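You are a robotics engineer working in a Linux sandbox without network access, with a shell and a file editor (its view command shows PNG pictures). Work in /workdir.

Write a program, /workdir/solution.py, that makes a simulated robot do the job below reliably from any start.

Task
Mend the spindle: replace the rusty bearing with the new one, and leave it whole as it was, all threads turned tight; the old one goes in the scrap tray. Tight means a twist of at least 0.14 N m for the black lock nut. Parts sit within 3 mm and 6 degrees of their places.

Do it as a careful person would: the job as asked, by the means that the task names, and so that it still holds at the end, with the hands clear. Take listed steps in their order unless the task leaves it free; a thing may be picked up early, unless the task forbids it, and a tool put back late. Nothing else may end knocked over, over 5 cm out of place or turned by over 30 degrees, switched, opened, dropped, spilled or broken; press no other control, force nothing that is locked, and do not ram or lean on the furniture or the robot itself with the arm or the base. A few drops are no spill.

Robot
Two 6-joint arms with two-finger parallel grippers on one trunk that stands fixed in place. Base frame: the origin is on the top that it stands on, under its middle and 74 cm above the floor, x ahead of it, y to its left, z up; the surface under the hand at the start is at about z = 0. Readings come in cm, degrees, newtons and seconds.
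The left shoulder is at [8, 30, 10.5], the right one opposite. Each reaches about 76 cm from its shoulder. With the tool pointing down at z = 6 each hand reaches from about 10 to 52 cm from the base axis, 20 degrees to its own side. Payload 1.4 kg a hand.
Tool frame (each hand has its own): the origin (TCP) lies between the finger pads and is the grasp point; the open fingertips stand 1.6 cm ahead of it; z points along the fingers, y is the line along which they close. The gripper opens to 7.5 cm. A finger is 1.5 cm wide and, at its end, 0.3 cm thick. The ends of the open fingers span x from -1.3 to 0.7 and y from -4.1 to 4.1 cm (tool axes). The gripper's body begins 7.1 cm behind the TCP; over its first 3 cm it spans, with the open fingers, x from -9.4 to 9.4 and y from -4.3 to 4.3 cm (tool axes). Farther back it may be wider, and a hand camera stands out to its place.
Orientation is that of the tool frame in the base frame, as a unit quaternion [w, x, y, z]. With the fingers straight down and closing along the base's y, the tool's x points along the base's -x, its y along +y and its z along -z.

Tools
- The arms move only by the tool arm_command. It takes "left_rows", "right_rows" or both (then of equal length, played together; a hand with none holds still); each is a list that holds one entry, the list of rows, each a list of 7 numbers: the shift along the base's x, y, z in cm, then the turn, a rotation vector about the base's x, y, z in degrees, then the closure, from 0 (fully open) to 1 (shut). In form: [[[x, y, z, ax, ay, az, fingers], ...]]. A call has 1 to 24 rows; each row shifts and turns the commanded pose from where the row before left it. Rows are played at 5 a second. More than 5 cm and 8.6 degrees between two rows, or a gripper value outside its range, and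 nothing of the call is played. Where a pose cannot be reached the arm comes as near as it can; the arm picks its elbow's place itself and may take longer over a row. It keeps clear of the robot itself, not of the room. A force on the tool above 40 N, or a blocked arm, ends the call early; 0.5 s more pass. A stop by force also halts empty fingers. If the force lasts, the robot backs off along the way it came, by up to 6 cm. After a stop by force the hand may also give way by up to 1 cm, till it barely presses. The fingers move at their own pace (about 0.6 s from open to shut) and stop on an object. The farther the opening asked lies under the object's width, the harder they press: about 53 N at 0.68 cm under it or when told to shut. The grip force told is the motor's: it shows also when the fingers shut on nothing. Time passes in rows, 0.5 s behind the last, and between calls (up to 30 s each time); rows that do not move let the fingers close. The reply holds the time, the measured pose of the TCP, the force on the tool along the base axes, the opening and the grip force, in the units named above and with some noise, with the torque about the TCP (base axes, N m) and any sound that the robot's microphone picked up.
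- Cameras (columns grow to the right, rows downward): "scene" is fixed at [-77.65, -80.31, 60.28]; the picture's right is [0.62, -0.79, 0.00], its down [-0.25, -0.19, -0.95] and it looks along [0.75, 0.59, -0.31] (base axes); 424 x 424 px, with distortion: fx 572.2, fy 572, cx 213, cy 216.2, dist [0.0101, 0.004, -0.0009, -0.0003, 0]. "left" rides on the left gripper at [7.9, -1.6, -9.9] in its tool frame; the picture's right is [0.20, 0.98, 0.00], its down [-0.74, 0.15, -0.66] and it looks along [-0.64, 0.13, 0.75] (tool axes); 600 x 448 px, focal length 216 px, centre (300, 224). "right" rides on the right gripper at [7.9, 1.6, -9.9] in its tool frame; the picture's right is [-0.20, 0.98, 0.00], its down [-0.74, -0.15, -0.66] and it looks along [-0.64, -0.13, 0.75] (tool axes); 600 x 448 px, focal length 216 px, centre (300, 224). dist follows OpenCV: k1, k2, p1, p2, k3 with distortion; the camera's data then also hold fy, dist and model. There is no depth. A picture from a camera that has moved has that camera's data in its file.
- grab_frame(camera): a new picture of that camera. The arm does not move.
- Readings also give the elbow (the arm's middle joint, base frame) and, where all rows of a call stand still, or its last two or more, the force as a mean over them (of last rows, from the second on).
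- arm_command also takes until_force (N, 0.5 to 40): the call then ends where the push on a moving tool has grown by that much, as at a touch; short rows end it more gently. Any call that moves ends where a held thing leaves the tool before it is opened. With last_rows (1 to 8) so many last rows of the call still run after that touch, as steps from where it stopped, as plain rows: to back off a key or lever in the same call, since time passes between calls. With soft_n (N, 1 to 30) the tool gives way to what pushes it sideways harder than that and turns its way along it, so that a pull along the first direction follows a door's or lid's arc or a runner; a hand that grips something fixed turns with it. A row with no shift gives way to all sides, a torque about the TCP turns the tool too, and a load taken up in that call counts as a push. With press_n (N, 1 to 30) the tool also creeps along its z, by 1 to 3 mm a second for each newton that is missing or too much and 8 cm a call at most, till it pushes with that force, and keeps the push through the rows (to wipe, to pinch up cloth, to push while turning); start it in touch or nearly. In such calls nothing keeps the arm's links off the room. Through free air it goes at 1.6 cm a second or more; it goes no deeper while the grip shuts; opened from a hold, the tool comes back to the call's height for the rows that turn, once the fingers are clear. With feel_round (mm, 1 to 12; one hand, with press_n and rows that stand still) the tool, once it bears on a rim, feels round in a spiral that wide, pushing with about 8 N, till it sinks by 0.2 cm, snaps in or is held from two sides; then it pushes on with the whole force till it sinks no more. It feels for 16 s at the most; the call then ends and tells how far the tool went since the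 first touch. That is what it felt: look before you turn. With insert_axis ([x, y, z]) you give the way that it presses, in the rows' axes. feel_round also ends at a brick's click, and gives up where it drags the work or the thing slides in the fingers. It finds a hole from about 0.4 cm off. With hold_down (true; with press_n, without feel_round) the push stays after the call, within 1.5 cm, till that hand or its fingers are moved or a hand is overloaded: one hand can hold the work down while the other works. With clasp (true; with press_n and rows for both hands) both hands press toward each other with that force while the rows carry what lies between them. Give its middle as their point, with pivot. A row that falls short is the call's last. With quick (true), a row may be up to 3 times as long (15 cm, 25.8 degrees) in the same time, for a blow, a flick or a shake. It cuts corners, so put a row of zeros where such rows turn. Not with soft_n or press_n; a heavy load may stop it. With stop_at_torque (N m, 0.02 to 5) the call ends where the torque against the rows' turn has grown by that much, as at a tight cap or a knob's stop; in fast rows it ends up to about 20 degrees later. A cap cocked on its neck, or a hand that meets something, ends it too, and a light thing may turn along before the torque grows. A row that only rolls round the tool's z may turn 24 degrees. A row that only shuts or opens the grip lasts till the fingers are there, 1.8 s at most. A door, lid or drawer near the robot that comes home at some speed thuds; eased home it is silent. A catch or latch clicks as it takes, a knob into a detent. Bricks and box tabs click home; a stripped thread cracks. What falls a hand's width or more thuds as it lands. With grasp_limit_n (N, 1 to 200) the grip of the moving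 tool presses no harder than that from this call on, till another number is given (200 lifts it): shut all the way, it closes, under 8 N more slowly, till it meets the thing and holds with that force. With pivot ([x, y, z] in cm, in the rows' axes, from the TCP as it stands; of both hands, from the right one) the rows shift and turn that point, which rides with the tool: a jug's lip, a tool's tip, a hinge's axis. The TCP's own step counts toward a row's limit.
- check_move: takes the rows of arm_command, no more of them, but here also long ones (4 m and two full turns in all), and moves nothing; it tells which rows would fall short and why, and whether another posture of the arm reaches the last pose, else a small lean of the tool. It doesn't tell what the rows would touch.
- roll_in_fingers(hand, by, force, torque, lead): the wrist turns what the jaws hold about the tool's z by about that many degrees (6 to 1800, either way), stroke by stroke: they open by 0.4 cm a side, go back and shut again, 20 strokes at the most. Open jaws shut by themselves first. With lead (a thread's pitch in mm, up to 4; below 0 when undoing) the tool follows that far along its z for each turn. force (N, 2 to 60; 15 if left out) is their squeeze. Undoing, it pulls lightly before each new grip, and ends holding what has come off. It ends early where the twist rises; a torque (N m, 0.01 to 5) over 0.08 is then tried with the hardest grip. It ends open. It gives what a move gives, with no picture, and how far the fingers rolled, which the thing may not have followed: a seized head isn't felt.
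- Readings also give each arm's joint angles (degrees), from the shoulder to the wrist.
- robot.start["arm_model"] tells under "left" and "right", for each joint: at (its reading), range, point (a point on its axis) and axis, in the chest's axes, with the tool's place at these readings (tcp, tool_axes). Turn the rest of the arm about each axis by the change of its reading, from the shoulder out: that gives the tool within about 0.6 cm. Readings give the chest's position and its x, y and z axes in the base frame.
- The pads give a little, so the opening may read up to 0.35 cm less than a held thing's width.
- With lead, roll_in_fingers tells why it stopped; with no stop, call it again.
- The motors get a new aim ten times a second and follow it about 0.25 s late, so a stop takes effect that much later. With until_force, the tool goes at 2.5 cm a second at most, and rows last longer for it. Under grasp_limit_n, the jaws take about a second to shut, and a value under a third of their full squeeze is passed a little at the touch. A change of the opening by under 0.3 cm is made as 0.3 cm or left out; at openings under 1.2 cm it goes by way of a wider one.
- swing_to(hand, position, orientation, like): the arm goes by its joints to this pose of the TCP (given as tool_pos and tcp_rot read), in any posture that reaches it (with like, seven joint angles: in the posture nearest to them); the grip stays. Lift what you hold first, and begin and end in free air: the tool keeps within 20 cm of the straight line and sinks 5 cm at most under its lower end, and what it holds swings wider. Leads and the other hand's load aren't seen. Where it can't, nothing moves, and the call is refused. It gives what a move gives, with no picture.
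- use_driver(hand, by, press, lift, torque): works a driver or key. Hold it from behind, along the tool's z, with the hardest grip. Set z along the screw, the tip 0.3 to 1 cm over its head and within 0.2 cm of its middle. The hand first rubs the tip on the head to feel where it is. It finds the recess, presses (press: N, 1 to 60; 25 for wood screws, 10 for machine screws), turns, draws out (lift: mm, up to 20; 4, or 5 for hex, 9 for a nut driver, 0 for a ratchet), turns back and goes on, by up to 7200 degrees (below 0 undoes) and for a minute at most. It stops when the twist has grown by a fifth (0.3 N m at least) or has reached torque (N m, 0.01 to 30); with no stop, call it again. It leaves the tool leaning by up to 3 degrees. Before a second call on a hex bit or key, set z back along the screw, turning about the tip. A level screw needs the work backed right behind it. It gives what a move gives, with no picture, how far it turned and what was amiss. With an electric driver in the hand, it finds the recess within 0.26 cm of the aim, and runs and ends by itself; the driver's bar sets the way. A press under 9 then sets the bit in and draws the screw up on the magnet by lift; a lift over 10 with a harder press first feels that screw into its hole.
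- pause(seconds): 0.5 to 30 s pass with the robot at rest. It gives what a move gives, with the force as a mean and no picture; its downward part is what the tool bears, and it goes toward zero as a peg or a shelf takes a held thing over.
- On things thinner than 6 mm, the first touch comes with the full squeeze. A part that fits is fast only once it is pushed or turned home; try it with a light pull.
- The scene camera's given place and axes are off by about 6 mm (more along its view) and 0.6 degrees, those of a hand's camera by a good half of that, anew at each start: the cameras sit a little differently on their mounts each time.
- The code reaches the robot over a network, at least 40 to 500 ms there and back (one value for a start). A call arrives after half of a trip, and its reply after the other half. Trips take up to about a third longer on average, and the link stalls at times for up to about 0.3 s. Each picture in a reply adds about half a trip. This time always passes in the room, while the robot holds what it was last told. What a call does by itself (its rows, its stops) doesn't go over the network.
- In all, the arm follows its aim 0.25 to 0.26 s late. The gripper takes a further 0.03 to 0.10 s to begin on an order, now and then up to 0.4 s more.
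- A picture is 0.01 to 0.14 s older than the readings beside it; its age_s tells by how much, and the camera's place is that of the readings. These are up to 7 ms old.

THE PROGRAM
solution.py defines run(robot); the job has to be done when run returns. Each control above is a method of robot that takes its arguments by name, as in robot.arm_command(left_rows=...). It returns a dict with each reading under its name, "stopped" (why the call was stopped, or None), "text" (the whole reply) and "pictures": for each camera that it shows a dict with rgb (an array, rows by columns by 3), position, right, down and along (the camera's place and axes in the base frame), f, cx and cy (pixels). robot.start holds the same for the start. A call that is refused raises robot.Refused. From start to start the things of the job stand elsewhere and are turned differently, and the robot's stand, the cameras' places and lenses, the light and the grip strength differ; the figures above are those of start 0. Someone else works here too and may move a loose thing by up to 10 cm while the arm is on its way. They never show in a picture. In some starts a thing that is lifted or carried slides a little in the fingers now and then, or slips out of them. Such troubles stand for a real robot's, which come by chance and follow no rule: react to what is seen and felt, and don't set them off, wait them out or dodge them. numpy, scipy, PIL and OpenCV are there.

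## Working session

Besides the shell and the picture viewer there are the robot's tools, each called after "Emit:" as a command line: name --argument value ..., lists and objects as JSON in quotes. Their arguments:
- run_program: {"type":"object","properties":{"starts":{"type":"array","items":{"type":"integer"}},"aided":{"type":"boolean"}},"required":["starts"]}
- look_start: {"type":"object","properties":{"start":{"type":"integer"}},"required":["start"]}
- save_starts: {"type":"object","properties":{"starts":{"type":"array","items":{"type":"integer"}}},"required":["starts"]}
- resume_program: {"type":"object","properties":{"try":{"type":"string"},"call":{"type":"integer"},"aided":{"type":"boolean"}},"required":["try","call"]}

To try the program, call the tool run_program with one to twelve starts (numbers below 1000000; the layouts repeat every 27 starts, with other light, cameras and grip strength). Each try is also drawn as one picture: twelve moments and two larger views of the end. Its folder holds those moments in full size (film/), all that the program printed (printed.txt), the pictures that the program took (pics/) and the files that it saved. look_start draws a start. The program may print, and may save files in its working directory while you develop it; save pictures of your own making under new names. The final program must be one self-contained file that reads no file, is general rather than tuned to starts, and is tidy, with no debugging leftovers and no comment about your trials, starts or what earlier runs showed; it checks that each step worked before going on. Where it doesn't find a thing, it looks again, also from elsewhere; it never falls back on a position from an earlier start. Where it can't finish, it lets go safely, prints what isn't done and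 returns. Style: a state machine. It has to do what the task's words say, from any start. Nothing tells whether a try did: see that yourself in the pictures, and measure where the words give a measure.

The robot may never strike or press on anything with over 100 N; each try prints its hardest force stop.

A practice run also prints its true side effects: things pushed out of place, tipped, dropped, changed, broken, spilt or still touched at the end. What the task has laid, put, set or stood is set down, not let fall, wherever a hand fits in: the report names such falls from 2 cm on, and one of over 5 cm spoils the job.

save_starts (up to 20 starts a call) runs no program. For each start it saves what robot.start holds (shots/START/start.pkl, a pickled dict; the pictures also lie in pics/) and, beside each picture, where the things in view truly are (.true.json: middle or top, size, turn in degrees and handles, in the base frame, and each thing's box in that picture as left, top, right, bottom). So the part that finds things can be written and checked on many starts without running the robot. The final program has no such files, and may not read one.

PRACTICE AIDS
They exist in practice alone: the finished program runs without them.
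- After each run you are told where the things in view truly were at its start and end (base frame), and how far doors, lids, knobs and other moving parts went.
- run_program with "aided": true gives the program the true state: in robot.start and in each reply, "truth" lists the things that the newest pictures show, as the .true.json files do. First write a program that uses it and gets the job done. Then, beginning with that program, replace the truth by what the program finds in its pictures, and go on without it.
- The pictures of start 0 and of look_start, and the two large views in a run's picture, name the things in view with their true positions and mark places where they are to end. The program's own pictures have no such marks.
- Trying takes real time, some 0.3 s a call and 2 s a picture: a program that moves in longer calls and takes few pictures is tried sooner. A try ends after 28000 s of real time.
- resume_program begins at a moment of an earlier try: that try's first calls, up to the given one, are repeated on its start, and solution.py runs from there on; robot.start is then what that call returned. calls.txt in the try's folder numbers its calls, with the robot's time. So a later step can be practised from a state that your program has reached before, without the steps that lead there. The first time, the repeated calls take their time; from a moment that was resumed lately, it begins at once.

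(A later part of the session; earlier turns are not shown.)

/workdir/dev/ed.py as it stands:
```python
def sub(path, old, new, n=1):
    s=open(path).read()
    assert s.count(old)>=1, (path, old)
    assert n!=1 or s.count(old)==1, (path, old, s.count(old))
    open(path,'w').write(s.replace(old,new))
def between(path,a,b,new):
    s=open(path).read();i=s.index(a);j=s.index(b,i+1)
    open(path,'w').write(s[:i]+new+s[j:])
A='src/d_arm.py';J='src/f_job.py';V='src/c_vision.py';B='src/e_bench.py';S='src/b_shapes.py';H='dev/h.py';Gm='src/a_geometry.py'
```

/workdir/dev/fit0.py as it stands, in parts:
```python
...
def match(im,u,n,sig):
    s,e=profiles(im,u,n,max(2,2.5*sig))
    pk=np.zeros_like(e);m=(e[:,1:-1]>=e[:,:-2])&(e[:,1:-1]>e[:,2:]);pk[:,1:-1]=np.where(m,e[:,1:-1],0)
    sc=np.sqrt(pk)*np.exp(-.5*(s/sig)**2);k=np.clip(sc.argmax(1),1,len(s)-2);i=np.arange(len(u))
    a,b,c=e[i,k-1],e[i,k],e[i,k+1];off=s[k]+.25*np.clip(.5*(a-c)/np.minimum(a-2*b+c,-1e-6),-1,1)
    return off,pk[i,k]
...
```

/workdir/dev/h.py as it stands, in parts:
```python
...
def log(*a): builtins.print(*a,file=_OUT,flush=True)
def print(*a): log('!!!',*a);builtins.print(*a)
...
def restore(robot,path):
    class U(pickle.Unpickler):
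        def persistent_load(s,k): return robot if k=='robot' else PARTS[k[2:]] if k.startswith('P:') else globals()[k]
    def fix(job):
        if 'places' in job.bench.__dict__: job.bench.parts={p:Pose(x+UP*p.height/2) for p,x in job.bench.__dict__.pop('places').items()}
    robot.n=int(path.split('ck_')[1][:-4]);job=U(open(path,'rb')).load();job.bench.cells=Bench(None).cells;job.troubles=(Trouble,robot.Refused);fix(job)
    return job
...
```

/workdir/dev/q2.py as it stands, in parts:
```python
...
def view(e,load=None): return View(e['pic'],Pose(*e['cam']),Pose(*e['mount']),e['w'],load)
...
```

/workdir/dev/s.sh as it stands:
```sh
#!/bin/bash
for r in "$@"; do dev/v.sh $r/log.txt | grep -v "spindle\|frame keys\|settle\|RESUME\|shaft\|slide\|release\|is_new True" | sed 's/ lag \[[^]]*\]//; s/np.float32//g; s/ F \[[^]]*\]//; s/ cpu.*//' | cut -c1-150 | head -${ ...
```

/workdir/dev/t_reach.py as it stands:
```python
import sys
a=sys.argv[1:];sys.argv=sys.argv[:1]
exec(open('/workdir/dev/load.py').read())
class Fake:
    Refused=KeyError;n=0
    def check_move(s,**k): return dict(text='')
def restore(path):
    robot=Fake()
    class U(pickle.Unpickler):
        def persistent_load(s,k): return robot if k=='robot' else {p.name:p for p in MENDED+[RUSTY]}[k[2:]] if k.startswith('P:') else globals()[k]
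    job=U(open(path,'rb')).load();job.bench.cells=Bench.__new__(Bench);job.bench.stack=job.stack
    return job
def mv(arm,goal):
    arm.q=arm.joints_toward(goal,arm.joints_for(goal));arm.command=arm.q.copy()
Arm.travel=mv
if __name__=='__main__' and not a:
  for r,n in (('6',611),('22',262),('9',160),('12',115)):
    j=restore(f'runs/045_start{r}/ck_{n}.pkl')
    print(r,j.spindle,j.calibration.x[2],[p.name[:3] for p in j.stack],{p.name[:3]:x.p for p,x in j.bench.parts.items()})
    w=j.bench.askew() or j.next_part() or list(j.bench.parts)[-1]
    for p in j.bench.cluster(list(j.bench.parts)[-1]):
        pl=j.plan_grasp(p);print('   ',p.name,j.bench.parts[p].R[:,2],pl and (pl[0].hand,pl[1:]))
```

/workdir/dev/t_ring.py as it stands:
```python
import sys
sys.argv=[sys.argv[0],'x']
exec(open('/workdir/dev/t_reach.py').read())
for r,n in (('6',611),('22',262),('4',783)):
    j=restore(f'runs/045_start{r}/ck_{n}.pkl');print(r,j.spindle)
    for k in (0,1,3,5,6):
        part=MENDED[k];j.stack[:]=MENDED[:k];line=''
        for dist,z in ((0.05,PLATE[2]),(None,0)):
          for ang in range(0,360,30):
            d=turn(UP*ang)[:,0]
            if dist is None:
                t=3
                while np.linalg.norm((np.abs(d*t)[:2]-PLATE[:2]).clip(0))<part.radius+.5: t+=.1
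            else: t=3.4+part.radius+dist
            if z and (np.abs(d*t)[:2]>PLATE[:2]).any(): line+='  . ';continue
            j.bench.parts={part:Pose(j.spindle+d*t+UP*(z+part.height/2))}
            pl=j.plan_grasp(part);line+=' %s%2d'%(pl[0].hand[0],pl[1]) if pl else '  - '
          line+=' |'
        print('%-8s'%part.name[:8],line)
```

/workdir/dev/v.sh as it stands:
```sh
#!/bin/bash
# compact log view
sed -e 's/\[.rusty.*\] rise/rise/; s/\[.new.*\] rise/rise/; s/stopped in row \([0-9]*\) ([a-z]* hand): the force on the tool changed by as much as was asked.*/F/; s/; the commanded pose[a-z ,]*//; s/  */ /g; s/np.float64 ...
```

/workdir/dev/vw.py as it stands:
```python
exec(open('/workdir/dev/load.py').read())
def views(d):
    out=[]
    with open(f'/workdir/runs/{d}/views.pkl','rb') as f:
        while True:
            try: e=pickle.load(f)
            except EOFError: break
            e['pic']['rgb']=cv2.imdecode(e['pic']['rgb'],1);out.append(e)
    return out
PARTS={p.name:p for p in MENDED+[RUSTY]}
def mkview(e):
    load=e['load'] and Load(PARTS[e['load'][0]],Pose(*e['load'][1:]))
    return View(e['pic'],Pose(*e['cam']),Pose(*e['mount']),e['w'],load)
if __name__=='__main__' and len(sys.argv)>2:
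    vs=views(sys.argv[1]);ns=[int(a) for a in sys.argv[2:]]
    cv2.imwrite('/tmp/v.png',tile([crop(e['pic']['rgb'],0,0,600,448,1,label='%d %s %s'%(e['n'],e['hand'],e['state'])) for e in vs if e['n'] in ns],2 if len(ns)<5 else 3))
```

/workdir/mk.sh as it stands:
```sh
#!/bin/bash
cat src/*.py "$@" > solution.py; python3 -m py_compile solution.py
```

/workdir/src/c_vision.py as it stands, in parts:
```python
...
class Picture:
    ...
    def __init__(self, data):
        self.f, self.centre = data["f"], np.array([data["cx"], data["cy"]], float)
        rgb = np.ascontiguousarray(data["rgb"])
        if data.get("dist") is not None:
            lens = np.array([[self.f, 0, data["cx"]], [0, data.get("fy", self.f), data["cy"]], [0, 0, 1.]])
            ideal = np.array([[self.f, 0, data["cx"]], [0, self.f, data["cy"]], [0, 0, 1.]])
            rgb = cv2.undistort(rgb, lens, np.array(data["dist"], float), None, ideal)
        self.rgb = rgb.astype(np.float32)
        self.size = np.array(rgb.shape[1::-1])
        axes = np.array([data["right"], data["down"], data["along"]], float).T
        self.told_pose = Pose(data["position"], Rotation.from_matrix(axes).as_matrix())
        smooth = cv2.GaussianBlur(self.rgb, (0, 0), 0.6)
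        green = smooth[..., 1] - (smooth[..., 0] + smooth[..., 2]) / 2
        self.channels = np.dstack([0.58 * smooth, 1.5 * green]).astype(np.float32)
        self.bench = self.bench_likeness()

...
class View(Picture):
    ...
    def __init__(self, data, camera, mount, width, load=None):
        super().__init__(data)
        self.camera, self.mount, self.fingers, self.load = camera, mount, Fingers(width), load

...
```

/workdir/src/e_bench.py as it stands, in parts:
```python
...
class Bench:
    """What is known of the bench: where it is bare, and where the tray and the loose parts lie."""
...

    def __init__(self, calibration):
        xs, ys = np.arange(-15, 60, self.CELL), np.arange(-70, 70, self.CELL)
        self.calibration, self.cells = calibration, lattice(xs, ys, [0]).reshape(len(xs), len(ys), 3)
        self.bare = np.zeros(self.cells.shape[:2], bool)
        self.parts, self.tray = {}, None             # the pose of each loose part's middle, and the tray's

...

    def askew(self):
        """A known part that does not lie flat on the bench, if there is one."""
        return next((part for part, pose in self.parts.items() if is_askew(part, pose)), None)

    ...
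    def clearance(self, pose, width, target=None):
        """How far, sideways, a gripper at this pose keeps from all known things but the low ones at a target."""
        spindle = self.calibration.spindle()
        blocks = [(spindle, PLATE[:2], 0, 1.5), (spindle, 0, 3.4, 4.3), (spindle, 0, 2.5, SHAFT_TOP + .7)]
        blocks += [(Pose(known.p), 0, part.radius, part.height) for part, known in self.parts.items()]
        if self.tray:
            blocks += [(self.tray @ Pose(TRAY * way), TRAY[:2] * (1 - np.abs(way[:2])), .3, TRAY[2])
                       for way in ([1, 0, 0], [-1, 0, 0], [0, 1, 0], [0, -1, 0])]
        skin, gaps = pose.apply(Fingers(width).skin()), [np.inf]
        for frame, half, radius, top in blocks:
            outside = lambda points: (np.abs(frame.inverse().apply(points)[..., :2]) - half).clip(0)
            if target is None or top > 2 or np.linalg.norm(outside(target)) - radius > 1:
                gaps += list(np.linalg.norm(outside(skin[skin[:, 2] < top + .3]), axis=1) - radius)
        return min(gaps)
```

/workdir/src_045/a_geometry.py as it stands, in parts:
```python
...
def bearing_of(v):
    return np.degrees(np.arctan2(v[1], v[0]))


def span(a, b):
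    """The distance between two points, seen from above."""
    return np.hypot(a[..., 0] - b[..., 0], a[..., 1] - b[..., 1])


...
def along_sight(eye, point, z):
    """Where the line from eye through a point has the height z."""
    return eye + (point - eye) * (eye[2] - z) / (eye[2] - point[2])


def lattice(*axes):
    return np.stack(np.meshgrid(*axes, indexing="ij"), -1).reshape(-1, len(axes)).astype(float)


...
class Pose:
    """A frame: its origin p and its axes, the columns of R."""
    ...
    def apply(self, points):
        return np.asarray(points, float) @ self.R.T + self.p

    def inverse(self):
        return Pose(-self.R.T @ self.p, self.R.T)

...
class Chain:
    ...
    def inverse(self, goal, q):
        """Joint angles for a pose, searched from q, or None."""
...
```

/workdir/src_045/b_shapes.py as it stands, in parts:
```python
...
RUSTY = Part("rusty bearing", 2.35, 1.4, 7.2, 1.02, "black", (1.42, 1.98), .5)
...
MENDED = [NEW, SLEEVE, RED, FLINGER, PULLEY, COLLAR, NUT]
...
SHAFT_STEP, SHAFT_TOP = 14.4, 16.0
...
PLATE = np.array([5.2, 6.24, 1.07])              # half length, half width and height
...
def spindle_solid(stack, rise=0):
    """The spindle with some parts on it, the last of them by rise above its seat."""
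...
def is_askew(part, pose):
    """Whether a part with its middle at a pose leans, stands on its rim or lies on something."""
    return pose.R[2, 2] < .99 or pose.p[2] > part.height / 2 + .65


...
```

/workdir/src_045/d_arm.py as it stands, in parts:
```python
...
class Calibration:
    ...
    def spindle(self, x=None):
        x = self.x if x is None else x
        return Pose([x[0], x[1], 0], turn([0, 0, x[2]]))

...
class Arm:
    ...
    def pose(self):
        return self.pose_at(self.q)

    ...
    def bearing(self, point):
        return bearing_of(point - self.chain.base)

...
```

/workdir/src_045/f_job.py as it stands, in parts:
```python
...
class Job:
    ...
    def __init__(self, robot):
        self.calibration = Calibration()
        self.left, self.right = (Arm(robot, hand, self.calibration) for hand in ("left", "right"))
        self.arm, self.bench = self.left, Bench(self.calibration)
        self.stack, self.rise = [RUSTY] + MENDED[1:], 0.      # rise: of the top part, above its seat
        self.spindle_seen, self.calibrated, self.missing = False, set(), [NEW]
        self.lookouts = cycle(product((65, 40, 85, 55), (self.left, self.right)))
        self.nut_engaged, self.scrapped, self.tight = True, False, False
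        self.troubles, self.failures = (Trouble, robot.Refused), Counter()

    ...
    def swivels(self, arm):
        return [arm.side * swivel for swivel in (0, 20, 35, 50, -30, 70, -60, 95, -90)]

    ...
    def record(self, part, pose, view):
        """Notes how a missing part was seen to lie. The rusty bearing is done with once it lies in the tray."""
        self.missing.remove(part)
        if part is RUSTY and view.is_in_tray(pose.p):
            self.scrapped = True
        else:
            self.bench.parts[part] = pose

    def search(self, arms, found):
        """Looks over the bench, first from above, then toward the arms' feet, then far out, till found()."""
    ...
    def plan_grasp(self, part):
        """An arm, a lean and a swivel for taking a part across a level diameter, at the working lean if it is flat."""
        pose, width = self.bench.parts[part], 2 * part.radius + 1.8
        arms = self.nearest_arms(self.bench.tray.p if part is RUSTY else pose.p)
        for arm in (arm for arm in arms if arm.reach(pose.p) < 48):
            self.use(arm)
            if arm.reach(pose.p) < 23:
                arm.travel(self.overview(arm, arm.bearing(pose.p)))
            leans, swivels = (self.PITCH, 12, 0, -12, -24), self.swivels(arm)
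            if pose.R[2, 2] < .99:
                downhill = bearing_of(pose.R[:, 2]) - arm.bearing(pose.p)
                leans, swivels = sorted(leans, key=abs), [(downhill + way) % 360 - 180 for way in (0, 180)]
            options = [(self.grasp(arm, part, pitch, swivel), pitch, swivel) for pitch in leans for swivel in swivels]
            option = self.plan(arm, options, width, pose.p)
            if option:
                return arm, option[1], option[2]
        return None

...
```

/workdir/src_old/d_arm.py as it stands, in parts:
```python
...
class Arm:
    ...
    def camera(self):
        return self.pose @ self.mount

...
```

```bash
cd /workdir; cat > /tmp/e.py <<'E'
exec(open('dev/ed.py').read())
sub(B,'''    def __init__(self, calibration):
        xs, ys = np.arange(-15, 60, self.CELL), np.arange(-70, 70, self.CELL)
        self.calibration, self.cells = calibration, lattice(xs, ys, [0]).reshape(len(xs), len(ys), 3)
''','''    def __init__(self, calibration, stack):
        xs, ys = np.arange(-15, 60, self.CELL), np.arange(-70, 70, self.CELL)
        self.calibration, self.stack = calibration, stack
        self.cells = lattice(xs, ys, [0]).reshape(len(xs), len(ys), 3)
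''')
sub(B,'''        blocks = [(spindle, PLATE[:2], 0, 1.5), (spindle, 0, 3.4, 4.3), (spindle, 0, 2.5, SHAFT_TOP + .7)]
''','''        blocks = [(spindle, PLATE[:2], 0, 1.5)]
        blocks += [(spindle, 0, radius, top + .7) for x, _, radius, _, top in spindle_solid(self.stack).cylinders if not x]
''')
sub(J,'''        self.arm, self.bench = self.left, Bench(self.calibration)
        self.stack, self.rise = [RUSTY] + MENDED[1:], 0.      # rise: of the top part, above its seat
''','''        self.stack, self.rise = [RUSTY] + MENDED[1:], 0.      # rise: of the top part, above its seat
        self.arm, self.bench = self.left, Bench(self.calibration, self.stack)
''')
sub(J,'''            leans, swivels = (self.PITCH, 12, 0, -12, -24), self.swivels(arm)
''','''            leans, swivels = (self.PITCH, 12, 0, -12, -24, 36), self.swivels(arm)
            if span(pose.p, self.spindle) < 12:
                swivels += [bearing_of(self.spindle - pose.p) - arm.bearing(pose.p) + way for way in (0, 15, -15)]
''')
sub(H,'Bench(None).cells','Bench(None,None).cells;job.bench.stack=job.stack')
E
python3 /tmp/e.py; time python3 dev/t_ring.py
```

```text
6 [14.3  -5.44  0.  ]
new bear   .  l36 l36 l36 l36 l36  .  r36 r36 r36 r36 r36 | r25 r-24 l25 l25 l25 r25 r25 r25 r25 r25 r25 r25 |
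spacer s   -  l36 l36 l36 l36 l36 r36 r36 r36 r36 r36 r36 | r25 r-24 l25 l36 l25 r25 r36 r25 r25 r36 r25 r-12 |
flinger    .  l36 l36 l36 l36 l36  .  r36 r36 r36 r36 r36 | r25 r-24 l25 l25 l25 r25 r25 r25 r25 r25 r25 r-24 |
thrust c   -   -   -   -   -   -   -   -   -   -   -   -  | l36 l25 l25 l36 l25 r36 r36 r25 r25 r36 r25  -  |
lock nut   .   -   -   -   -   -   .   -   -   -   -   -  | l36 l25 l25 l25 l25 r25 r36 r25 r25 r25 r25 r-24 |
22 [14.28  5.    0.  ]
new bear   .  l36 l36 l36 l36 l36  .  l36 r36 r36 r36 r36 | l-24 l25 l25 l25 l25 l25 l25 l25 r25 r25 r25 l-24 |
spacer s   -  l36 l36 l36 l36 l36 l36 l36 r36 r36 r36 r36 | l25 l-12 l25 l36 l25 l25 l25 l36 r25 r36 r25 l-24 |
flinger    .  l36 l36 l36 l36 l36  .  l36 r36 r36 r36 r36 | l-24 l-24 l25 l25 l25 l25 l25 l25 r25 r25 r25 l-24 |
thrust c   -   -   -   -   -   -   -   -   -   -   -   -  | r36  -  l25 l36 l25 l25 l36 l25 r25 r36 r25 r25 |
lock nut   .   -   -   -   -   -   .   -   -   -   -   -  | r36 l-24 l25 l25 l25 l25 l36 l36 r25 r25 r25 l36 |
4 [14.51 -9.96  0.  ]
new bear   .  l36 l36 l36 l36 l36  .  r36 r36 r36 r36 r36 | r-24 r-12 r-12 r-24 r-12 r25 r25 r25 r25 r25 r25 r-24 |
spacer s   -  l36 l36 l36 l36 l36 r36 r36 r36 r36 r36 r36 | r-24 r-12 r-12 r-24 r-24 r25 r25 r36 r25 r36 r25 r-24 |
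flinger    .  l36 l36 l36 l36 l36  .  r36 r36 r36 r36 r36 | r-24 r-24 r-24 r-24 r-24 r25 r25 r25 r25 r25 r25 r-24 |
thrust c   -   -   -   -   -   -   -   -   -   -   -   -  |  -  r-24 l25 l36 r-24 r25 r36 r25 r25 r36 r25  -  |
lock nut   .   -   -   -   -   -   .   -   -   -   -   -  |  -  r-24 r-24 r-24 r-24 r25 r36 r36 r25 r25 r25 r-24 |
real	0m33.869s
user	0m34.015s
sys	0m0.036s
```

```bash
cd /workdir; cat > /tmp/e.py <<'E'
exec(open('dev/ed.py').read())
sub(J,'''            leans, swivels = (self.PITCH, 12, 0, -12, -24, 36), self.swivels(arm)
            if span(pose.p, self.spindle) < 12:
                swivels += [bearing_of(self.spindle - pose.p) - arm.bearing(pose.p) + way for way in (0, 15, -15)]
''','''            leans, swivels = [self.PITCH, 12, 0, -12, -24], self.swivels(arm)
''')
sub(J,'''[(downhill + way) % 360 - 180 for way in (0, 180)]
''','''[(downhill + way) % 360 - 180 for way in (0, 180)]
            elif span(pose.p, self.spindle) < 12:
                inward = (bearing_of(self.spindle - pose.p) - arm.bearing(pose.p) + 180) % 360 - 180
                leans += [36, 44] if is_askew(part, pose) else [36]
                swivels += [inward, inward + 15, inward - 15]
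''')
sub(J,'''            self.bench.parts[part] = pose

''','''            self.bench.parts[part] = self.bench.borne(part, pose, view.camera.p)

''')
sub(B,'''    def askew(self):''','''    def borne(self, part, pose, eye):
        """A pose seen from eye, but raised onto the spindle's plate if the part would otherwise lie in it."""
        inside = (np.abs(self.calibration.spindle().inverse().apply(pose.p)[:2]) < PLATE[:2] + .8).all()
        if inside and not is_askew(part, pose):
            return Pose(along_sight(eye, pose.p, PLATE[2] + part.height / 2))
        return pose

    def askew(self):''')
sub(B,'''        blocks += [(spindle, 0, radius, top + .7) for x, _, radius, _, top in spindle_solid(self.stack).cylinders if not x]
''','''        blocks += [(spindle, 0, r, top + .7) for x, _, r, _, top in spindle_solid(self.stack).cylinders if not x]
''')
E
python3 /tmp/e.py; time python3 dev/t_ring.py; cat dev/x5.py dev/x4.py
```

```text
6 [14.3  -5.44  0.  ]
new bear   .  l36 l36 l36 l36 l36  .  r36 r36 r36 r36 r36 | r25 r-24 l25 l25 l25 r25 r25 r25 r25 r25 r25 r25 |
spacer s   -  l36 l36 l36 l36 l36 r36 r36 r36 r36 r36 r36 | r25 r-24 l25 l36 l25 r25 r36 r25 r25 r36 r25 r-12 |
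flinger    .  l36 l36 l36 l36 l36  .  r36 r36 r36 r36 r36 | r25 r-24 l25 l25 l25 r25 r25 r25 r25 r25 r25 r-24 |
thrust c  r44 l44 l44 l44 l44 l44 r44 r44 r44 r44 r44 r44 | l36 l25 l25 l36 l25 r36 r36 r25 r25 r36 r25  -  |
lock nut   .  l44 l44 l44 l44 l44  .  r44 r44 r44 r44 r44 | l36 l25 l25 l25 l25 r25 r36 r25 r25 r25 r25 r-24 |
22 [14.28  5.    0.  ]
new bear   .  l36 l36 l36 l36 l36  .  l36 r36 r36 r36 r36 | l-24 l25 l25 l25 l25 l25 l25 l25 r25 r25 r25 l-24 |
spacer s   -  l36 l36 l36 l36 l36 l36 l36 r36 r36 r36 r36 | l25 l-12 l25 l36 l25 l25 l25 l36 r25 r36 r25 l-24 |
flinger    .  l36 l36 l36 l36 l36  .  l36 r36 r36 r36 r36 | l-24 l-24 l25 l25 l25 l25 l25 l25 r25 r25 r25 l-24 |
thrust c   -  l44 l44 l44 l44 l44 l44 r44 r44 r44 r44 r44 | r36  -  l25 l36 l25 l25 l36 l25 r25 r36 r25 r25 |
lock nut   .  l44 l44 l44 l44 l44  .  r44 r44 r44 r44 r44 | r36 l-24 l25 l25 l25 l25 l36 l36 r25 r25 r25 l36 |
4 [14.51 -9.96  0.  ]
new bear   .  l36 l36 l36 l36 l36  .  r36 r36 r36 r36 r36 | r-24 r-12 r-12 r-24 r-12 r25 r25 r25 r25 r25 r25 r-24 |
spacer s   -  l36 l36 l36 l36 l36 r36 r36 r36 r36 r36 r36 | r-24 r-12 r-12 r-24 r-24 r25 r25 r36 r25 r36 r25 r-24 |
flinger    .  l36 l36 l36 l36 r44  .  r36 r36 r36 r36 r36 | r-24 r-24 r-24 r-24 r-24 r25 r25 r25 r25 r25 r25 r-24 |
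thrust c   -  l44 l44 l44 l44 l44 r44 r44 r44 r44 r44  -  |  -  r-24 l25 l36 r-24 r25 r36 r25 r25 r36 r25  -  |
lock nut   .  l44 l44 l44 l44 l44  .  r44 r44 r44 r44  -  |  -  r-24 r-24 r-24 r-24 r25 r36 r36 r25 r25 r25 r-24 |

TABLE={339.0: '/workdir/runs/036_start12/ck_168.pkl', 252.0: '/workdir/runs/036_start15/ck_103.pkl', 350.6: '/workdir/runs/036_start15/ck_165.pkl', 443.3: '/workdir/runs/036_start15/ck_216.pkl', 499.2: '/workdir/runs/036_start20/ck_291.pkl', 699.6: '/workdir/runs/036_start20/ck_435.pkl', 374.5: '/workdir/runs/036_start22/ck_178.pkl', 444.8: '/workdir/runs/036_start22/ck_224.pkl', 327.8: '/workdir/runs/036_start25/ck_158.pkl', 358.0: '/workdir/runs/036_start25/ck_177.pkl', 403.1: '/workdir/runs/036_start4/ck_217.pkl', 392.8: '/workdir/runs/036_start6/ck_198.pkl', 227.0: '/workdir/runs/036_start9/ck_106.pkl', 282.3: '/workdir/runs/036_start9/ck_146.pkl'}
RESUME=1
_restore=restore
def restore(robot,path):
    t=min(TABLE,key=lambda t:abs(t-robot.start['t']));log('RESUME',t,robot.start['t'],TABLE[t])
    return _restore(robot,TABLE[t])

_decide=Job.decide
def decide(j):
    s=_decide(j)
    if s.__name__ in('take_off','screw','put_on') or s.__name__=='pick' and not j.bench.askew() and G.get('picked'): log('ENOUGH',s.__name__);return None
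    if j.arm.load: G['picked']=1
    return s
Job.decide=decide
real	0m36.116s
user	0m36.239s
sys	0m0.048s
```

```bash
cd /workdir; cat > dev/mkt.py <<'E'
import sys,re
T={}
for a in sys.argv[1:]:
    r,n=a.split('@')
    for l in open(f'runs/{r}/log.txt'):
        m=re.match(r'== \w+ call (\d+) t ([\d.]+)',l)
        if m and m[1]==n: T[float(m[2])]=f'/workdir/runs/{r}/ck_{n}.pkl'
print(T)
s=open('dev/x5.py').read()
open('dev/x6.py','w').write(re.sub(r'TABLE=.*','TABLE=%r'%T,s))
E
ls runs/045_start15/ck_* | sed 's/.*ck_//; s/.pkl//' | sort -n | tr '\n' ' '; python3 dev/mkt.py 045_start6@604 045_start22@257 045_start9@130 045_start15@138 036_start12@168 036_start25@177 036_start6@198 036_start20@435; ./mk.sh dev/h.py dev/x6.py dev/x4.py
```

```text
6 10 24 39 77 92 99 100 112 123 131 138 143 149 151 157 159 165 167 173 175 181 183 {1041.6: '/workdir/runs/045_start6/ck_604.pkl', 442.6: '/workdir/runs/045_start22/ck_257.pkl', 254.3: '/workdir/runs/045_start9/ck_130.pkl', 304.7: '/workdir/runs/045_start15/ck_138.pkl', 339.0: '/workdir/runs/036_start12/ck_168.pkl', 358.0: '/workdir/runs/036_start25/ck_177.pkl', 392.8: '/workdir/runs/036_start6/ck_198.pkl', 699.6: '/workdir/runs/036_start20/ck_435.pkl'}
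```

Emit:
resume_program --try "045_start9" --call 130 --aided true

```text
start 9: the program ran to its end; ended at 369 s after 55 calls; force stops 0; side effects: none; picture: runs/046_start9/film.png
truly, at the start (base frame, cm): new bearing middle [10.5, 15.0, 0.7], turned -56.0 degrees; steel spacer sleeve middle [14.0, -5.0, 9.3], turned -90.0 degrees; red bearing middle [14.0, -5.0, 10.6], turned -90.0 degrees; black flinger ring middle [14.0, -5.0, 11.7], turned -90.0 degrees; toothed pulley middle [14.0, -5.0, 12.9], turned -90.0 degrees; brass thrust collar middle [14.0, -5.0, 14.1], turned -90.0 degrees; black lock nut middle [14.0, -5.0, 15.2], turned -90.0 degrees; rusty bearing middle [14.0, -5.0, 7.9], turned -90.0 degrees; scrap top [21.0, -35.0, 0.4], turned -90.0 degrees; oil can middle [47.0, 40.0, 9.3], turned -90.0 degrees; scrap tray middle [21.0, -35.0, 1.5], turned -90.0 degrees; yellow-marked valve body middle [34.5, -53.0, 2.5], turned -90.0 degrees; leaflet middle [41.5, 3.0, 13.3], turned -94.0 degrees
truly, at the end (base frame, cm): new bearing middle [10.5, 15.0, 0.7], turned -56.0 degrees; steel spacer sleeve middle [14.0, -5.0, 9.3], turned -92.0 degrees; red bearing middle [14.0, -5.0, 10.6], turned -92.0 degrees; black flinger ring middle [14.0, -5.0, 11.7], turned -93.0 degrees; toothed pulley middle [14.0, -5.0, 12.9], turned -96.0 degrees; brass thrust collar middle [32.5, 32.6, 0.4], turned -7.0 degrees; rusty bearing middle [14.0, -5.0, 7.9], turned -91.0 degrees; scrap top [21.0, -35.0, 0.4], turned -90.0 degrees; oil can middle [47.0, 40.0, 9.3], turned -90.0 degrees; scrap tray middle [21.0, -35.0, 1.5], turned -90.0 degrees; leaflet middle [41.5, 3.0, 13.3], turned -94.0 degrees; yellow-marked valve body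 middle [34.5, -53.0, 2.5], turned -90.0 degrees
```

```bash
cd /workdir; N=50 dev/s.sh runs/046_start9
```

```text
== find_part call 130 t 254.3 left rise 0.00 load None
 match 135 thrust collar [13.14 -0.88 -0.05] from [13.46 -0.43 0.4] rate 0.78 sup 0.83/89 true [12.8 0.1 1.2] tilt 0
 is_new False thrust collar [13.14 -0.88 0.35] None
 askew 146 thrust collar [38.44 -56.38 1.53] [-0. 0.02 1.] true [12.8 0.1 1.2] tilt 0
 is_new False thrust collar [38.44 -56.38 1.53] None
 match 160 thrust collar [12. -0.54 0.06] from [10.33 0.09 0.4] rate 0.76 sup 0.84/89 true [12.8 0.1 1.2] tilt 0
== pick call 160 t 329.8 left rise 0.00 load None
 plan (36, (0.0)) call 161
 askew 163 thrust collar [12.81 -0.07 1.57] [0.02 0. 1.] true [12.8 0.1 1.2] tilt 0
 grip thrust collar dw -0.21 [0.62 -0. 1.73] pitch 37.1
 held 173 True rate 0.78 sup 0.74/78 [-0. 0.01 0.02 1.43] p [0.61 0.01 1.72] pitch 38.5 load [12.88 0.19 4.] w 2.99/52 true [12.8 0.4 4.] tilt 1
== park call 173 t 347.8 left rise 0.00 load thrust collar
 plan (array([31. , 32.5, 0.]), (0.0)) call 174
 held 177 True rate 0.77 sup 0.88/81 [-0.17 -0.02 0.13 -2.99] p [0.66 -0. 1.52] pitch 35.5 load [30.57 32.5 8.12] w 2.99/51 true [31. 32.4 8.4] tilt 3
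 match 185 thrust collar [31.88 32.68 -0.21] from [31.9 32.54 0.12] rate 0.78 sup 0.73/88 true [32.5 32.6 0.] tilt 0
ENOUGH take_off
END call 185 t 368.7 pics 18
```

Emit:
resume_program --try "045_start22" --call 257 --aided true

```text
start 22: the program ran to its end; ended at 561 s after 51 calls; force stops 0; side effects: none; picture: runs/047_start22/film.png
truly, at the start (base frame, cm): new bearing middle [23.7, 15.6, 0.7], turned -34.0 degrees; steel spacer sleeve middle [14.0, 5.0, 9.3], turned -90.0 degrees; red bearing middle [14.0, 5.0, 10.6], turned -90.0 degrees; black flinger ring middle [14.0, 5.0, 11.7], turned -90.0 degrees; toothed pulley middle [14.0, 5.0, 12.9], turned -90.0 degrees; brass thrust collar middle [14.0, 5.0, 14.1], turned -90.0 degrees; black lock nut middle [14.0, 5.0, 15.2], turned -90.0 degrees; rusty bearing middle [14.0, 5.0, 7.9], turned -90.0 degrees; scrap top [21.0, -25.0, 0.4], turned -90.0 degrees; yellow-marked valve body middle [34.5, -43.0, 2.5], turned -90.0 degrees; leaflet middle [41.6, 13.9, 13.3], turned -93.0 degrees; scrap tray middle [21.0, -25.0, 1.5], turned -90.0 degrees; oil can middle [47.0, 50.0, 9.3], turned -90.0 degrees
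truly, at the end (base frame, cm): red bearing middle [33.8, 45.1, 0.6], turned 41.0 degrees; toothed pulley middle [19.4, 55.6, 0.8], turned 71.0 degrees; brass thrust collar middle [22.5, 48.5, 0.4], turned 9.0 degrees; black lock nut middle [26.8, 43.2, 0.6], turned 16.0 degrees; scrap top [21.0, -25.0, 0.4], turned -90.0 degrees; oil can middle [47.0, 50.0, 9.3], turned -90.0 degrees; scrap tray middle [21.0, -25.0, 1.5], turned -90.0 degrees; yellow-marked valve body middle [34.5, -43.0, 2.5], turned -90.0 degrees; leaflet middle [41.6, 13.9, 13.3], turned -93.0 degrees
pick: the red bearing cannot be reached
```

Emit:
resume_program --try "036_start12" --call 168 --aided true

```text
start 12: the program ran to its end; ended at 483 s after 57 calls; force stops 0; side effects: none; picture: runs/048_start12/film.png
truly, at the start (base frame, cm): new bearing middle [13.7, 23.9, 0.7], turned -85.0 degrees; steel spacer sleeve middle [14.0, 5.0, 9.3], turned -90.0 degrees; red bearing middle [14.0, 5.0, 10.6], turned -90.0 degrees; black flinger ring middle [14.0, 5.0, 11.7], turned -90.0 degrees; toothed pulley middle [14.0, 5.0, 12.9], turned -90.0 degrees; brass thrust collar middle [14.0, 5.0, 14.1], turned -90.0 degrees; black lock nut middle [14.0, 5.0, 15.2], turned -90.0 degrees; rusty bearing middle [14.0, 5.0, 7.9], turned -90.0 degrees; scrap top [21.0, -25.0, 0.4], turned -90.0 degrees; yellow-marked valve body middle [34.5, -43.0, 2.5], turned -90.0 degrees; leaflet middle [44.9, 17.0, 13.3], turned -92.0 degrees; scrap tray middle [21.0, -25.0, 1.5], turned -90.0 degrees; oil can middle [47.0, 50.0, 9.3], turned -90.0 degrees
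truly, at the end (base frame, cm): new bearing middle [13.9, 24.2, 0.7], turned -79.0 degrees; steel spacer sleeve middle [14.0, 5.0, 9.3], turned -90.0 degrees; red bearing middle [14.0, 5.0, 10.6], turned -90.0 degrees; black flinger ring middle [14.0, 5.0, 11.7], turned -90.0 degrees; toothed pulley middle [21.6, 50.0, 0.8], turned -80.0 degrees; brass thrust collar middle [26.6, 16.8, 0.4], turned -41.0 degrees; black lock nut middle [21.4, 22.0, 0.6], turned 17.0 degrees; rusty bearing middle [14.0, 5.0, 7.9], turned -90.0 degrees; scrap top [21.0, -25.0, 0.4], turned -90.0 degrees; scrap tray middle [21.0, -25.0, 1.5], turned -90.0 degrees; yellow-marked valve body middle [34.5, -43.0, 2.5], turned -90.0 degrees; oil can middle [47.0, 50.0, 9.3], turned -90.0 degrees; leaflet middle [44.9, 17.0, 13.3], turned -92.0 degrees
```

Emit:
resume_program --try "036_start25" --call 177 --aided true

```text
start 25: the program ran to its end; ended at 1805 s after 389 calls; force stops 0; side effects: none; picture: runs/049_start25/film.png
truly, at the start (base frame, cm): new bearing middle [16.1, 23.9, 0.7], turned 75.0 degrees; steel spacer sleeve middle [14.0, 5.0, 9.3], turned -90.0 degrees; red bearing middle [14.0, 5.0, 10.6], turned -90.0 degrees; black flinger ring middle [14.0, 5.0, 11.7], turned -90.0 degrees; toothed pulley middle [14.0, 5.0, 12.9], turned -90.0 degrees; brass thrust collar middle [14.0, 5.0, 14.1], turned -90.0 degrees; black lock nut middle [14.0, 5.0, 15.2], turned -90.0 degrees; rusty bearing middle [14.0, 5.0, 7.9], turned -90.0 degrees; yellow-marked valve body middle [34.5, -43.0, 2.5], turned -90.0 degrees; leaflet middle [41.6, 14.6, 13.3], turned -99.0 degrees; scrap tray middle [21.0, -25.0, 1.5], turned -90.0 degrees; oil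 can middle [47.0, 50.0, 9.3], turned -90.0 degrees
truly, at the end (base frame, cm): new bearing middle [16.1, 23.9, 0.7], turned 75.0 degrees; steel spacer sleeve middle [14.0, 5.0, 9.3], turned -90.0 degrees; red bearing middle [10.4, 13.1, 2.1], turned 123.0 degrees; black flinger ring middle [21.3, 42.9, 1.5], turned 51.0 degrees; toothed pulley middle [19.7, 45.8, 0.8], turned 30.0 degrees; brass thrust collar middle [28.3, 45.1, 0.4], turned 6.0 degrees; rusty bearing middle [14.0, 5.0, 7.9], turned -90.0 degrees; scrap top [21.0, -25.0, 0.4], turned -90.0 degrees; scrap tray middle [21.0, -25.0, 1.5], turned -90.0 degrees; yellow-marked valve body middle [34.5, -43.0, 2.5], turned -90.0 degrees; leaflet middle [41.6, 14.6, 13.3], turned -99.0 degrees; oil can middle [47.0, 50.0, 9.3], turned -90.0 degrees
find_part: the red bearing was not found
pick: the red bearing cannot be reached
pick: the red bearing cannot be reached
pick: the red bearing cannot be reached
pick: the red bearing cannot be reached
pick: the red bearing cannot be reached
pick: the red bearing cannot be reached
Not done: the rusty bearing is not in the scrap tray; the new bearing is not on the spindle; the red bearing is not on the spindle; the flinger ring is not on the spindle; the toothed pulley is not on the spindle; the thrust collar is not on the spindle; the lock nut is not on the spindle; the lock nut has not been tightened.
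```

```bash
cd /workdir; for r in 047_start22 048_start12; do N=30 dev/s.sh runs/$r; done; dev/v.sh runs/049_start25/log.txt | grep "askew\|is_new\|==\|match\|plan" | cut -c1-130 | head -24
```

```text
== find_part call 257 t 442.6 left rise 0.00 load None
 askew 262 red bearing [12.75 10.49 0.98] [0.27 0.02 0.96] true [12.4 10.9 1.2] tilt 0
== pick call 262 t 452.3 left rise 0.00 load None
 plan None call 263
 plan None call 264
!!! pick: the red bearing cannot be reached
== recover call 264 t 459.4 right rise 0.00 load None
== find_part call 266 t 462.0 right rise 0.00 load None
 askew 286 red bearing [12.4 11.19 1.67] [-0. -0.02 1.] true [12.4 10.9 1.2] tilt 0
== pick call 286 t 527.8 left rise 0.00 load None
 plan (36, (-30.0)) call 290
 askew 292 red bearing [12.47 10.8 1.8] [0.01 0. 1.] true [12.4 10.9 1.2] tilt 0
 grip red bearing dw -0.20 [0.06 0. 1.29] pitch 35.9
 held 297 True rate 0.94 sup 0.81/160 [0.05 0. 0.03 0.16] p [0.01 0. 1.3] pitch 36.1 load [12.22 11.12 3.98] w 4.00/52 true [12.2 11.2 3.9] tilt 0
== park call 297 t 540.9 left rise 0.00 load red bearing
 plan (array([33.5, 45. , 0.]), (0.0)) call 298
 held 301 True rate 0.79 sup 0.74/160 [0.03 0.01 -0.02 0.22] p [-0.01 0.01 1.34] pitch 36.3 load [33. 45.2 7.75] w 4.00/52 true [33. 45.3 7.9] tilt 1
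 match 308 red bearing [33.68 45.14 -0.14] from [33.69 45.09 0.51] rate 0.82 sup 0.62/177 true [33.8 45.1 0.] tilt 0
ENOUGH take_off
END call 308 t 560.4 pics 17
== find_part call 168 t 339.0 left rise 0.00 load None
 askew 188 toothed pulley [-6.03 -62.77 1.82] [0.05 -0.57 0.82] true [2.5 13.6 1.5] tilt 90
 is_new False toothed pulley [-6.03 -62.77 1.82] None
 askew 188 toothed pulley [1.83 -62.57 1.89] [0.05 -0.57 0.82] true [2.5 13.6 1.5] tilt 90
 is_new False toothed pulley [1.83 -62.57 1.89] None
 askew 188 toothed pulley [0.38 -62.6 1.89] [0.06 -0.57 0.82] true [2.5 13.6 1.5] tilt 90
 is_new False toothed pulley [0.38 -62.6 1.89] None
 askew 188 toothed pulley [3.28 -62.67 1.78] [0.06 -0.57 0.82] true [2.5 13.6 1.5] tilt 90
 is_new False toothed pulley [3.28 -62.67 1.78] None
 askew 202 toothed pulley [1.91 13.93 2.38] [0.96 0.27 0.] true [2.5 13.6 1.5] tilt 90
== pick call 202 t 441.2 left rise 0.00 load None
 plan (0, (-60.303595626547775)) call 205
 askew 207 toothed pulley [1.79 13.32 2.13] [0.96 0.27 0.02] true [2.5 13.6 1.5] tilt 90
 grip toothed pulley dw -0.11 [-0.09 0. 0.9] pitch -88.8
 held 216 True rate 0.76 sup 0.71/107 [0.47 0.04 0.03 0.41] p [-0.08 0.04 0.44] pitch -88.4 load [0.99 13. 5.46] w 4.49/56 true [2.4 13.3 4.4] tilt 90
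== tip_over call 216 t 464.5 left rise 0.00 load toothed pulley
 plan () call 217
== find_part call 223 t 480.8 left rise 0.00 load None
 match 225 toothed pulley [21.61 49.6 0.37] from [21.09 49.68 0.8] rate 0.93 sup 0.99/85 true [21.6 50. 0.] tilt 180
ENOUGH take_off
END call 225 t 482.3 pics 19
== find_part call 177 t 358.0 left rise 0.00 load None cpu 1
== recover call 248 t 618.3 right rise 0.00 load None cpu 112
== find_part call 250 t 626.0 right rise 0.00 load None cpu 112
 askew 298 red bearing [10.83 12.5 2.22] [0.84 0.54 -0.01] true [10.4 13.1 1.5] tilt 90
 is_new True red bearing [10.83 12.5 2.22] None
== pick call 298 t 804.6 left rise 0.00 load None cpu 185
 plan None call 300
 plan None call 301
== recover call 301 t 817.3 right rise 0.00 load None cpu 185
== find_part call 303 t 820.2 right rise 0.00 load None cpu 185
 askew 351 red bearing [10.77 12.43 2.16] [0.84 0.55 -0.01] true [10.4 13.1 1.5] tilt 90
 is_new True red bearing [10.77 12.43 2.16] None
== pick call 351 t 998.1 left rise 0.00 load None cpu 261
 plan None call 353
 plan None call 354
== recover call 354 t 1011.8 right rise 0.00 load None cpu 262
== find_part call 356 t 1014.7 right rise 0.00 load None cpu 262
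 askew 404 red bearing [10.73 12.45 2.06] [0.85 0.52 -0.] true [10.4 13.1 1.5] tilt 90
 is_new True red bearing [10.73 12.45 2.06] None
== pick call 404 t 1195.5 left rise 0.00 load None cpu 340
 plan None call 406
 plan None call 407
== recover call 407 t 1208.2 right rise 0.00 load None cpu 340
== find_part call 409 t 1211.2 right rise 0.00 load None cpu 340
```

```bash
cd /workdir; grep -l "take_sideways" runs/0[34]*/log.txt; grep -h "== take_sideways\|== tip_over" runs/045*/log.txt; cat dev/t_ask.py; dev/v.sh runs/049_start25/log.txt | grep -c STOP; grep -n "check_move" runs/049_start25/calls.txt | head -3 | cut -c1-600
```

```text
runs/030_start65/log.txt
runs/032_start65/log.txt
runs/033_start65/log.txt
runs/034_start65/log.txt
== tip_over call 242 t 466.8 left ['rusty', 'spacer', 'red'] rise 0.00 load flinger ring cpu 47
import sys,time
argv=sys.argv;sys.argv=argv[:1]
exec(open('/workdir/dev/vw.py').read())
TN={'lock nut':'nut','thrust collar':'collar','toothed pulley':'pulley','flinger ring':'flinger','red bearing':'red bearing','spacer sleeve':'sleeve','rusty bearing':'rusty','new bearing':'new bearing'}
def job(a):
    run,name,ns=a;part=PARTS[name];out=[];seen={}
    for e in views(run):
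        for t in e['truth'] or []:
            for p in PARTS.values():
                if TN[p.name] in t['name'] and 'centre' in t: seen[p]=t
        if ns[0]<=e['n']<=ns[1] and e['state'] in('find_part','pick'):
            v=mkview(e);T=seen.get(part)
            off=np.r_[e['x'][:2]-[14,min((-10,-5,5),key=lambda y:abs(y-e['x'][1]))],0]
            c=Calibration();c.x=e['x'];b=Bench(c)
            for p,t in seen.items():
                if p is not part and p is not RUSTY and t['centre'][2]<4:
                    m=np.array(t['centre'])+off;b.parts[p]=v.match_flat(p,m,2.2) or Pose(m)
            t0=time.process_time()
            for pose in v.part_matches(part):
                v.dbg=(9,0);r=b.is_new(v,part,pose);d=span(pose.p,np.array(T['centre'])+off)
                out.append('%s %s %d %s %s ok=%d T%d tilt %.0f sup %.2f halo %.2f/%d d %.1f dz %.1f %s cpu %.1f'%(run[9:],TN[name],e['n'],'askew' if is_askew(part,pose) else 'flat','TRUE' if d<2.5 else 'FALSE',r,T['tilt'],np.degrees(np.arccos(abs(pose.R[2,2]))),getattr(v,'best',0),*v.dbg,d,pose.p[2]-T['centre'][2],pose.p[:2].round(),time.process_time()-t0))
                if r: break
    return out
if __name__=='__main__':
    from multiprocessing import Pool
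    cv2.setNumThreads(1)
    L=(('15','lock nut',(100,109)),('15','toothed pulley',(162,167)),('15','spacer sleeve',(213,220)),('9','flinger ring',(143,148)),('9','thrust collar',(103,112)),('22','thrust collar',(175,186)),('22','flinger ring',(221,226)),('25','flinger ring',(155,160)),('25','red bearing',(174,230)),('12','toothed pulley',(165,220)),('6','spacer sleeve',(195,203)),('20','spacer sleeve',(432,439)),('20','new bearing',(288,326)),('22','lock nut',(92,130)),('2','new bearing',(300,350)),('4','spacer sleeve',(213,222)))
    L=[('039_start103','thrust collar',(0,999))]+[('036_start'+a,b,c) for a,b,c in L]
    with Pool(2) as p: R=sum(p.map(job,L,1),[])
    open('/tmp/ask.txt','w').write('\n'.join(R)+'\n')
0
92:92 225.6 s check_move
109:109 248.5 s check_move
131:131 282.9 s check_move
```

```bash
cd /workdir; sed -i 's/b=Bench(c)/b=Bench(c,[])/' dev/t_ask.py dev/t_ask3.py; python3 - <<'E'
s=open('dev/t_ask.py').read()
s=s.replace("    with Pool(2)","    L+=[('036_start'+r,n,w) for r,w in (('12',(165,204)),('20',(288,326))) for n in ('lock nut','flinger ring','rusty bearing')]\n    with Pool(2)")
open('dev/t_ask.py','w').write(s)
E
time python3 dev/t_ask.py; awk '{for(i=1;i<=NF;i++) if($i=="TRUE"||$i=="FALSE") print $i,$(i+1)}' /tmp/ask.txt | sort | uniq -c; grep "FALSE ok=1" /tmp/ask.txt | head -20; sed -n 1,12p runs/034_start65/log.txt | cut -c1-160; cat dev/x1.py; grep -h "^==" runs/034_start65/log.txt | cut -c1-60
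```

```text
     47 FALSE ok=0
      1 FALSE ok=1
      7 TRUE ok=0
     46 TRUE ok=1
20 nut 298 flat FALSE ok=1 T0 tilt 0 sup 0.00 halo 9.00/0 d 2.5 dz -0.0 [30. 24.] cpu 1.9
== put_on call 439 t 809.0 left ['new', 'spacer', 'red', 'flinger', 'toothed', 'thrust'] rise 0.00 load lock nut cpu 0
frame keys ['stopped', 'text', 'taken', 'pictures']
   spindle 441 True sup 0.79/628 [ 0.02  0.05 -0.05  0.05 -0.06 -0.03] S [14.67  5.08 -0.82]
   held 441 True rate 0.67 sup 0.79/85 [ 0.06  0.02 -0.03 -0.  ] p [-0.18  0.05  1.62] pitch 26.2 load-S [-0.41  0.55 16.99] lag [ 0.18 -0.61  0.1 ] F [-0.9  2.
   settle 446 5 miss [ 0.1   0.07 -0.11]
   spindle 447 True sup 0.78/618 [-0.02  0.01 -0.05  0.04 -0.11 -0.34] S [14.67  5.09 -0.82]
   held 447 True rate 0.65 sup 0.76/86 [ 0.02  0.   -0.01 -0.13] p [-0.19  0.05  1.64] pitch 26.1 load-S [ 0.04  0.05 16.49] lag [ 0.08 -0.1   0.12] F [ 0.7 -1.
   settle 449 2 miss [0.04 0.05 0.01]
   slide 450 True None miss [-0.06 -0.24  0.16] load-S [-0.05 -0.27 15.28] lag [-0.08  0.02 -0.14] F [ 2.  -0.9  2.3] w 3.61/50
   release load-S [-0.05 -0.27 15.28] lag [-0.08  0.02 -0.14] F [ 2.  -0.9  2.3] w 3.61/50 lag6 0.4 Tz -0.05
   spindle 454 True sup 0.69/666 [-0.01 -0.01 -0.03 -0.08  0.03  0.04] S [14.67  5.09 -0.82]
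   shaft 454 lock nut [ 0.   -0.08 14.45] rate 0.77 

RESUME='/workdir/runs/026_start65/ck_439.pkl'
Job.screw=lambda j:log('SCREW')
== put_on call 439 t 809.0 left ['new', 'spacer', 'red', 'fl
== recover call 454 t 829.8 left ['new', 'spacer', 'red', 'f
== take_sideways call 456 t 834.4 left ['new', 'spacer', 're
== tip_over call 470 t 862.9 right ['new', 'spacer', 'red', 
== find_part call 478 t 882.0 right ['new', 'spacer', 'red',
== pick call 480 t 883.6 right ['new', 'spacer', 'red', 'fli
== put_on call 495 t 906.9 right ['new', 'spacer', 'red', 'f
real	5m4.676s
user	9m50.086s
sys	0m3.744s
```

```bash
cd /workdir; ./mk.sh dev/h.py dev/x1.py
```

```text
(no output)
```

Emit:
resume_program --try "026_start65" --call 439

```text
start 65: the program ran to its end; ended at 967 s after 95 calls; force stops 0; side effects: none; picture: runs/050_start65/film.png
truly, at the start (base frame, cm): new bearing middle [21.2, 34.8, 0.7], turned -89.0 degrees; steel spacer sleeve middle [14.0, 5.0, 9.3], turned -90.0 degrees; red bearing middle [14.0, 5.0, 10.6], turned -90.0 degrees; black flinger ring middle [14.0, 5.0, 11.7], turned -90.0 degrees; toothed pulley middle [14.0, 5.0, 12.9], turned -90.0 degrees; brass thrust collar middle [14.0, 5.0, 14.1], turned -90.0 degrees; black lock nut middle [14.0, 5.0, 15.2], turned -90.0 degrees; rusty bearing middle [14.0, 5.0, 7.9], turned -90.0 degrees; scrap top [21.0, -25.0, 0.4], turned -90.0 degrees; scrap tray middle [21.0, -25.0, 1.5], turned -90.0 degrees; yellow-marked valve body middle [34.5, -43.0, 2.5], turned -90.0 degrees; oil can middle [47.0, 50.0, 9.3], turned -90.0 degrees; leaflet middle [46.7, -3.8, 13.3], turned -97.0 degrees
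truly, at the end (base frame, cm): new bearing middle [14.0, 5.0, 7.9], turned 148.0 degrees; steel spacer sleeve middle [14.0, 5.0, 9.3], turned -89.0 degrees; red bearing middle [14.0, 5.0, 10.6], turned -89.0 degrees; black flinger ring middle [14.0, 5.0, 11.7], turned -89.0 degrees; toothed pulley middle [14.0, 5.0, 12.9], turned -89.0 degrees; brass thrust collar middle [14.0, 5.0, 14.1], turned -86.0 degrees; black lock nut middle [14.0, 5.0, 16.1], turned 152.0 degrees; rusty bearing middle [20.9, -25.4, 1.1], turned -171.0 degrees; scrap top [21.0, -25.0, 0.4], turned -90.0 degrees; leaflet middle [46.7, -3.8, 13.3], turned -97.0 degrees; scrap tray middle [21.0, -25.0, 1.5], turned -90.0 degrees
put_on: the lock nut is not on its seat
put_on: the right arm was stopped on its way
```

```bash
cd /workdir; dev/v.sh runs/050_start65/log.txt | sed 's/ lag \[[^]]*\]//; s/np.float32//g; s/ cpu.*//' | grep -v "settle\|spindle" | cut -c1-200 | tail -32; grep -n "STOP" -A0 runs/050_start65/log.txt | cut -c1-400
```

```text
 plan (25, (-0.0)) call 481
 match 483 lock nut [19.13 -47.37 -0.17] from [19.12 -47.35 0.91] rate 0.84 sup 0.57/96 
 match 485 lock nut [19.37 -47.56 -0.33] from [19.13 -47.37 0.43] rate 0.78 sup 0.51/96 
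 slide 487 True 12 miss [-0.08 0.03 0.34] tcp [18.97 -47.11 1.84] F [-1.1 3.6 11.5] w 5.59/0
 grip lock nut dw -0.13 [0.13 0. 1.56] pitch 25.0
 held 494 True rate 0.70 sup 0.65/89 [0.09 -0.05 0.01 2.92] p [0.05 -0.05 1.59] pitch 27.9 load [18.64 -47.5 2.3] F [0.6 0.2 -3.1] w 3.63/52 
== put_on call 494 t 904.9 right rise 0.00 load lock nut
 STOP 495 stopped in row 1 (right hand): the held thing left the tool[]
 slide 495 False None miss [4.01 -51.48 -14.52] load [18.72 -47.59 2.65] F [0.6 0.4 0.5] w 2.69/0
!!! put_on: the right arm was stopped on its way
== recover call 495 t 906.9 right rise 0.00 load lock nut
 spans lock nut 2.69
 slide 497 True 25 miss [-0.12 0.14 -0.22] tcp [18.36 -46.9 4.78] F [1. -0.4 -2.6] w 3.47/0
== find_part call 497 t 910.1 right rise 0.00 load None
 match 499 lock nut [18.92 -47.06 -0.23] from [18.87 -46.87 0.6] rate 0.85 sup 0.64/96 
 is_new True lock nut [18.92 -47.06 0.37] None
== pick call 499 t 911.9 right rise 0.00 load None
 plan (25, (-0.0)) call 501
 match 503 lock nut [19.08 -47.14 -0.41] from [18.92 -47.06 0.37] rate 0.84 sup 0.59/96 
 match 505 lock nut [19.22 -47.15 -0.38] from [19.08 -47.14 0.19] rate 0.77 sup 0.55/96 
 slide 507 True 12 miss [0.05 -0.03 0.38] tcp [18.95 -46.77 1.84] F [-2.8 -0.7 8.] w 5.59/0
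 grip lock nut dw -0.22 [0.25 0. 1.58] pitch 25.1
 held 514 True rate 0.74 sup 0.74/80 [0.09 -0.05 0.04 2.63] p [0.16 -0.05 1.58] pitch 27.8 load [18.72 -47.06 2.28] F [1. -0.1 -2.9] w 3.54/47 
== put_on call 514 t 932.5 right rise 0.00 load lock nut
 held 517 True rate 0.71 sup 0.61/84 [-0.21 0.01 -0.16 -1.73] p [0.43 -0.05 1.62] pitch 26.0 load-S [-0.41 -0.67 16.15] F [-1.2 -4.3 -3.8] w 3.54/47 
 held 523 True rate 0.68 sup 0.62/84 [-0.01 0.01 0.01 0.04] p [0.43 -0.04 1.61] pitch 26.1 load-S [0.03 -0.01 16.65] F [0.8 -0.4 -2.9] w 3.54/47 
 slide 529 True None miss [0.01 -0. 0.67] load-S [0.02 0.03 15.72] F [2.1 3.6 4.6] w 3.54/48
 feel 0.25 load-S [0.05 0. 15.68] F [-1.1 -2.4 -1.5] w 3.54/47
 release load-S [0.05 0. 15.68] F [-1.1 -2.4 -1.5] w 3.54/47 lag6 -0.2 Tz -0.03
 shaft 534 lock nut [0. 0. 15.7] rate 0.67 
SCREW
END call 534 t 966.0 pics 15
28:      STOP 474 stopped in row 9 (right hand): the force on the tool changed by as much as was asked; the commanded pose now lies on the row's line, as far along as the tool got []
--
44:      STOP 495 stopped in row 1 (right hand): the held thing left the tool; the commanded pose is now the measured one []
```

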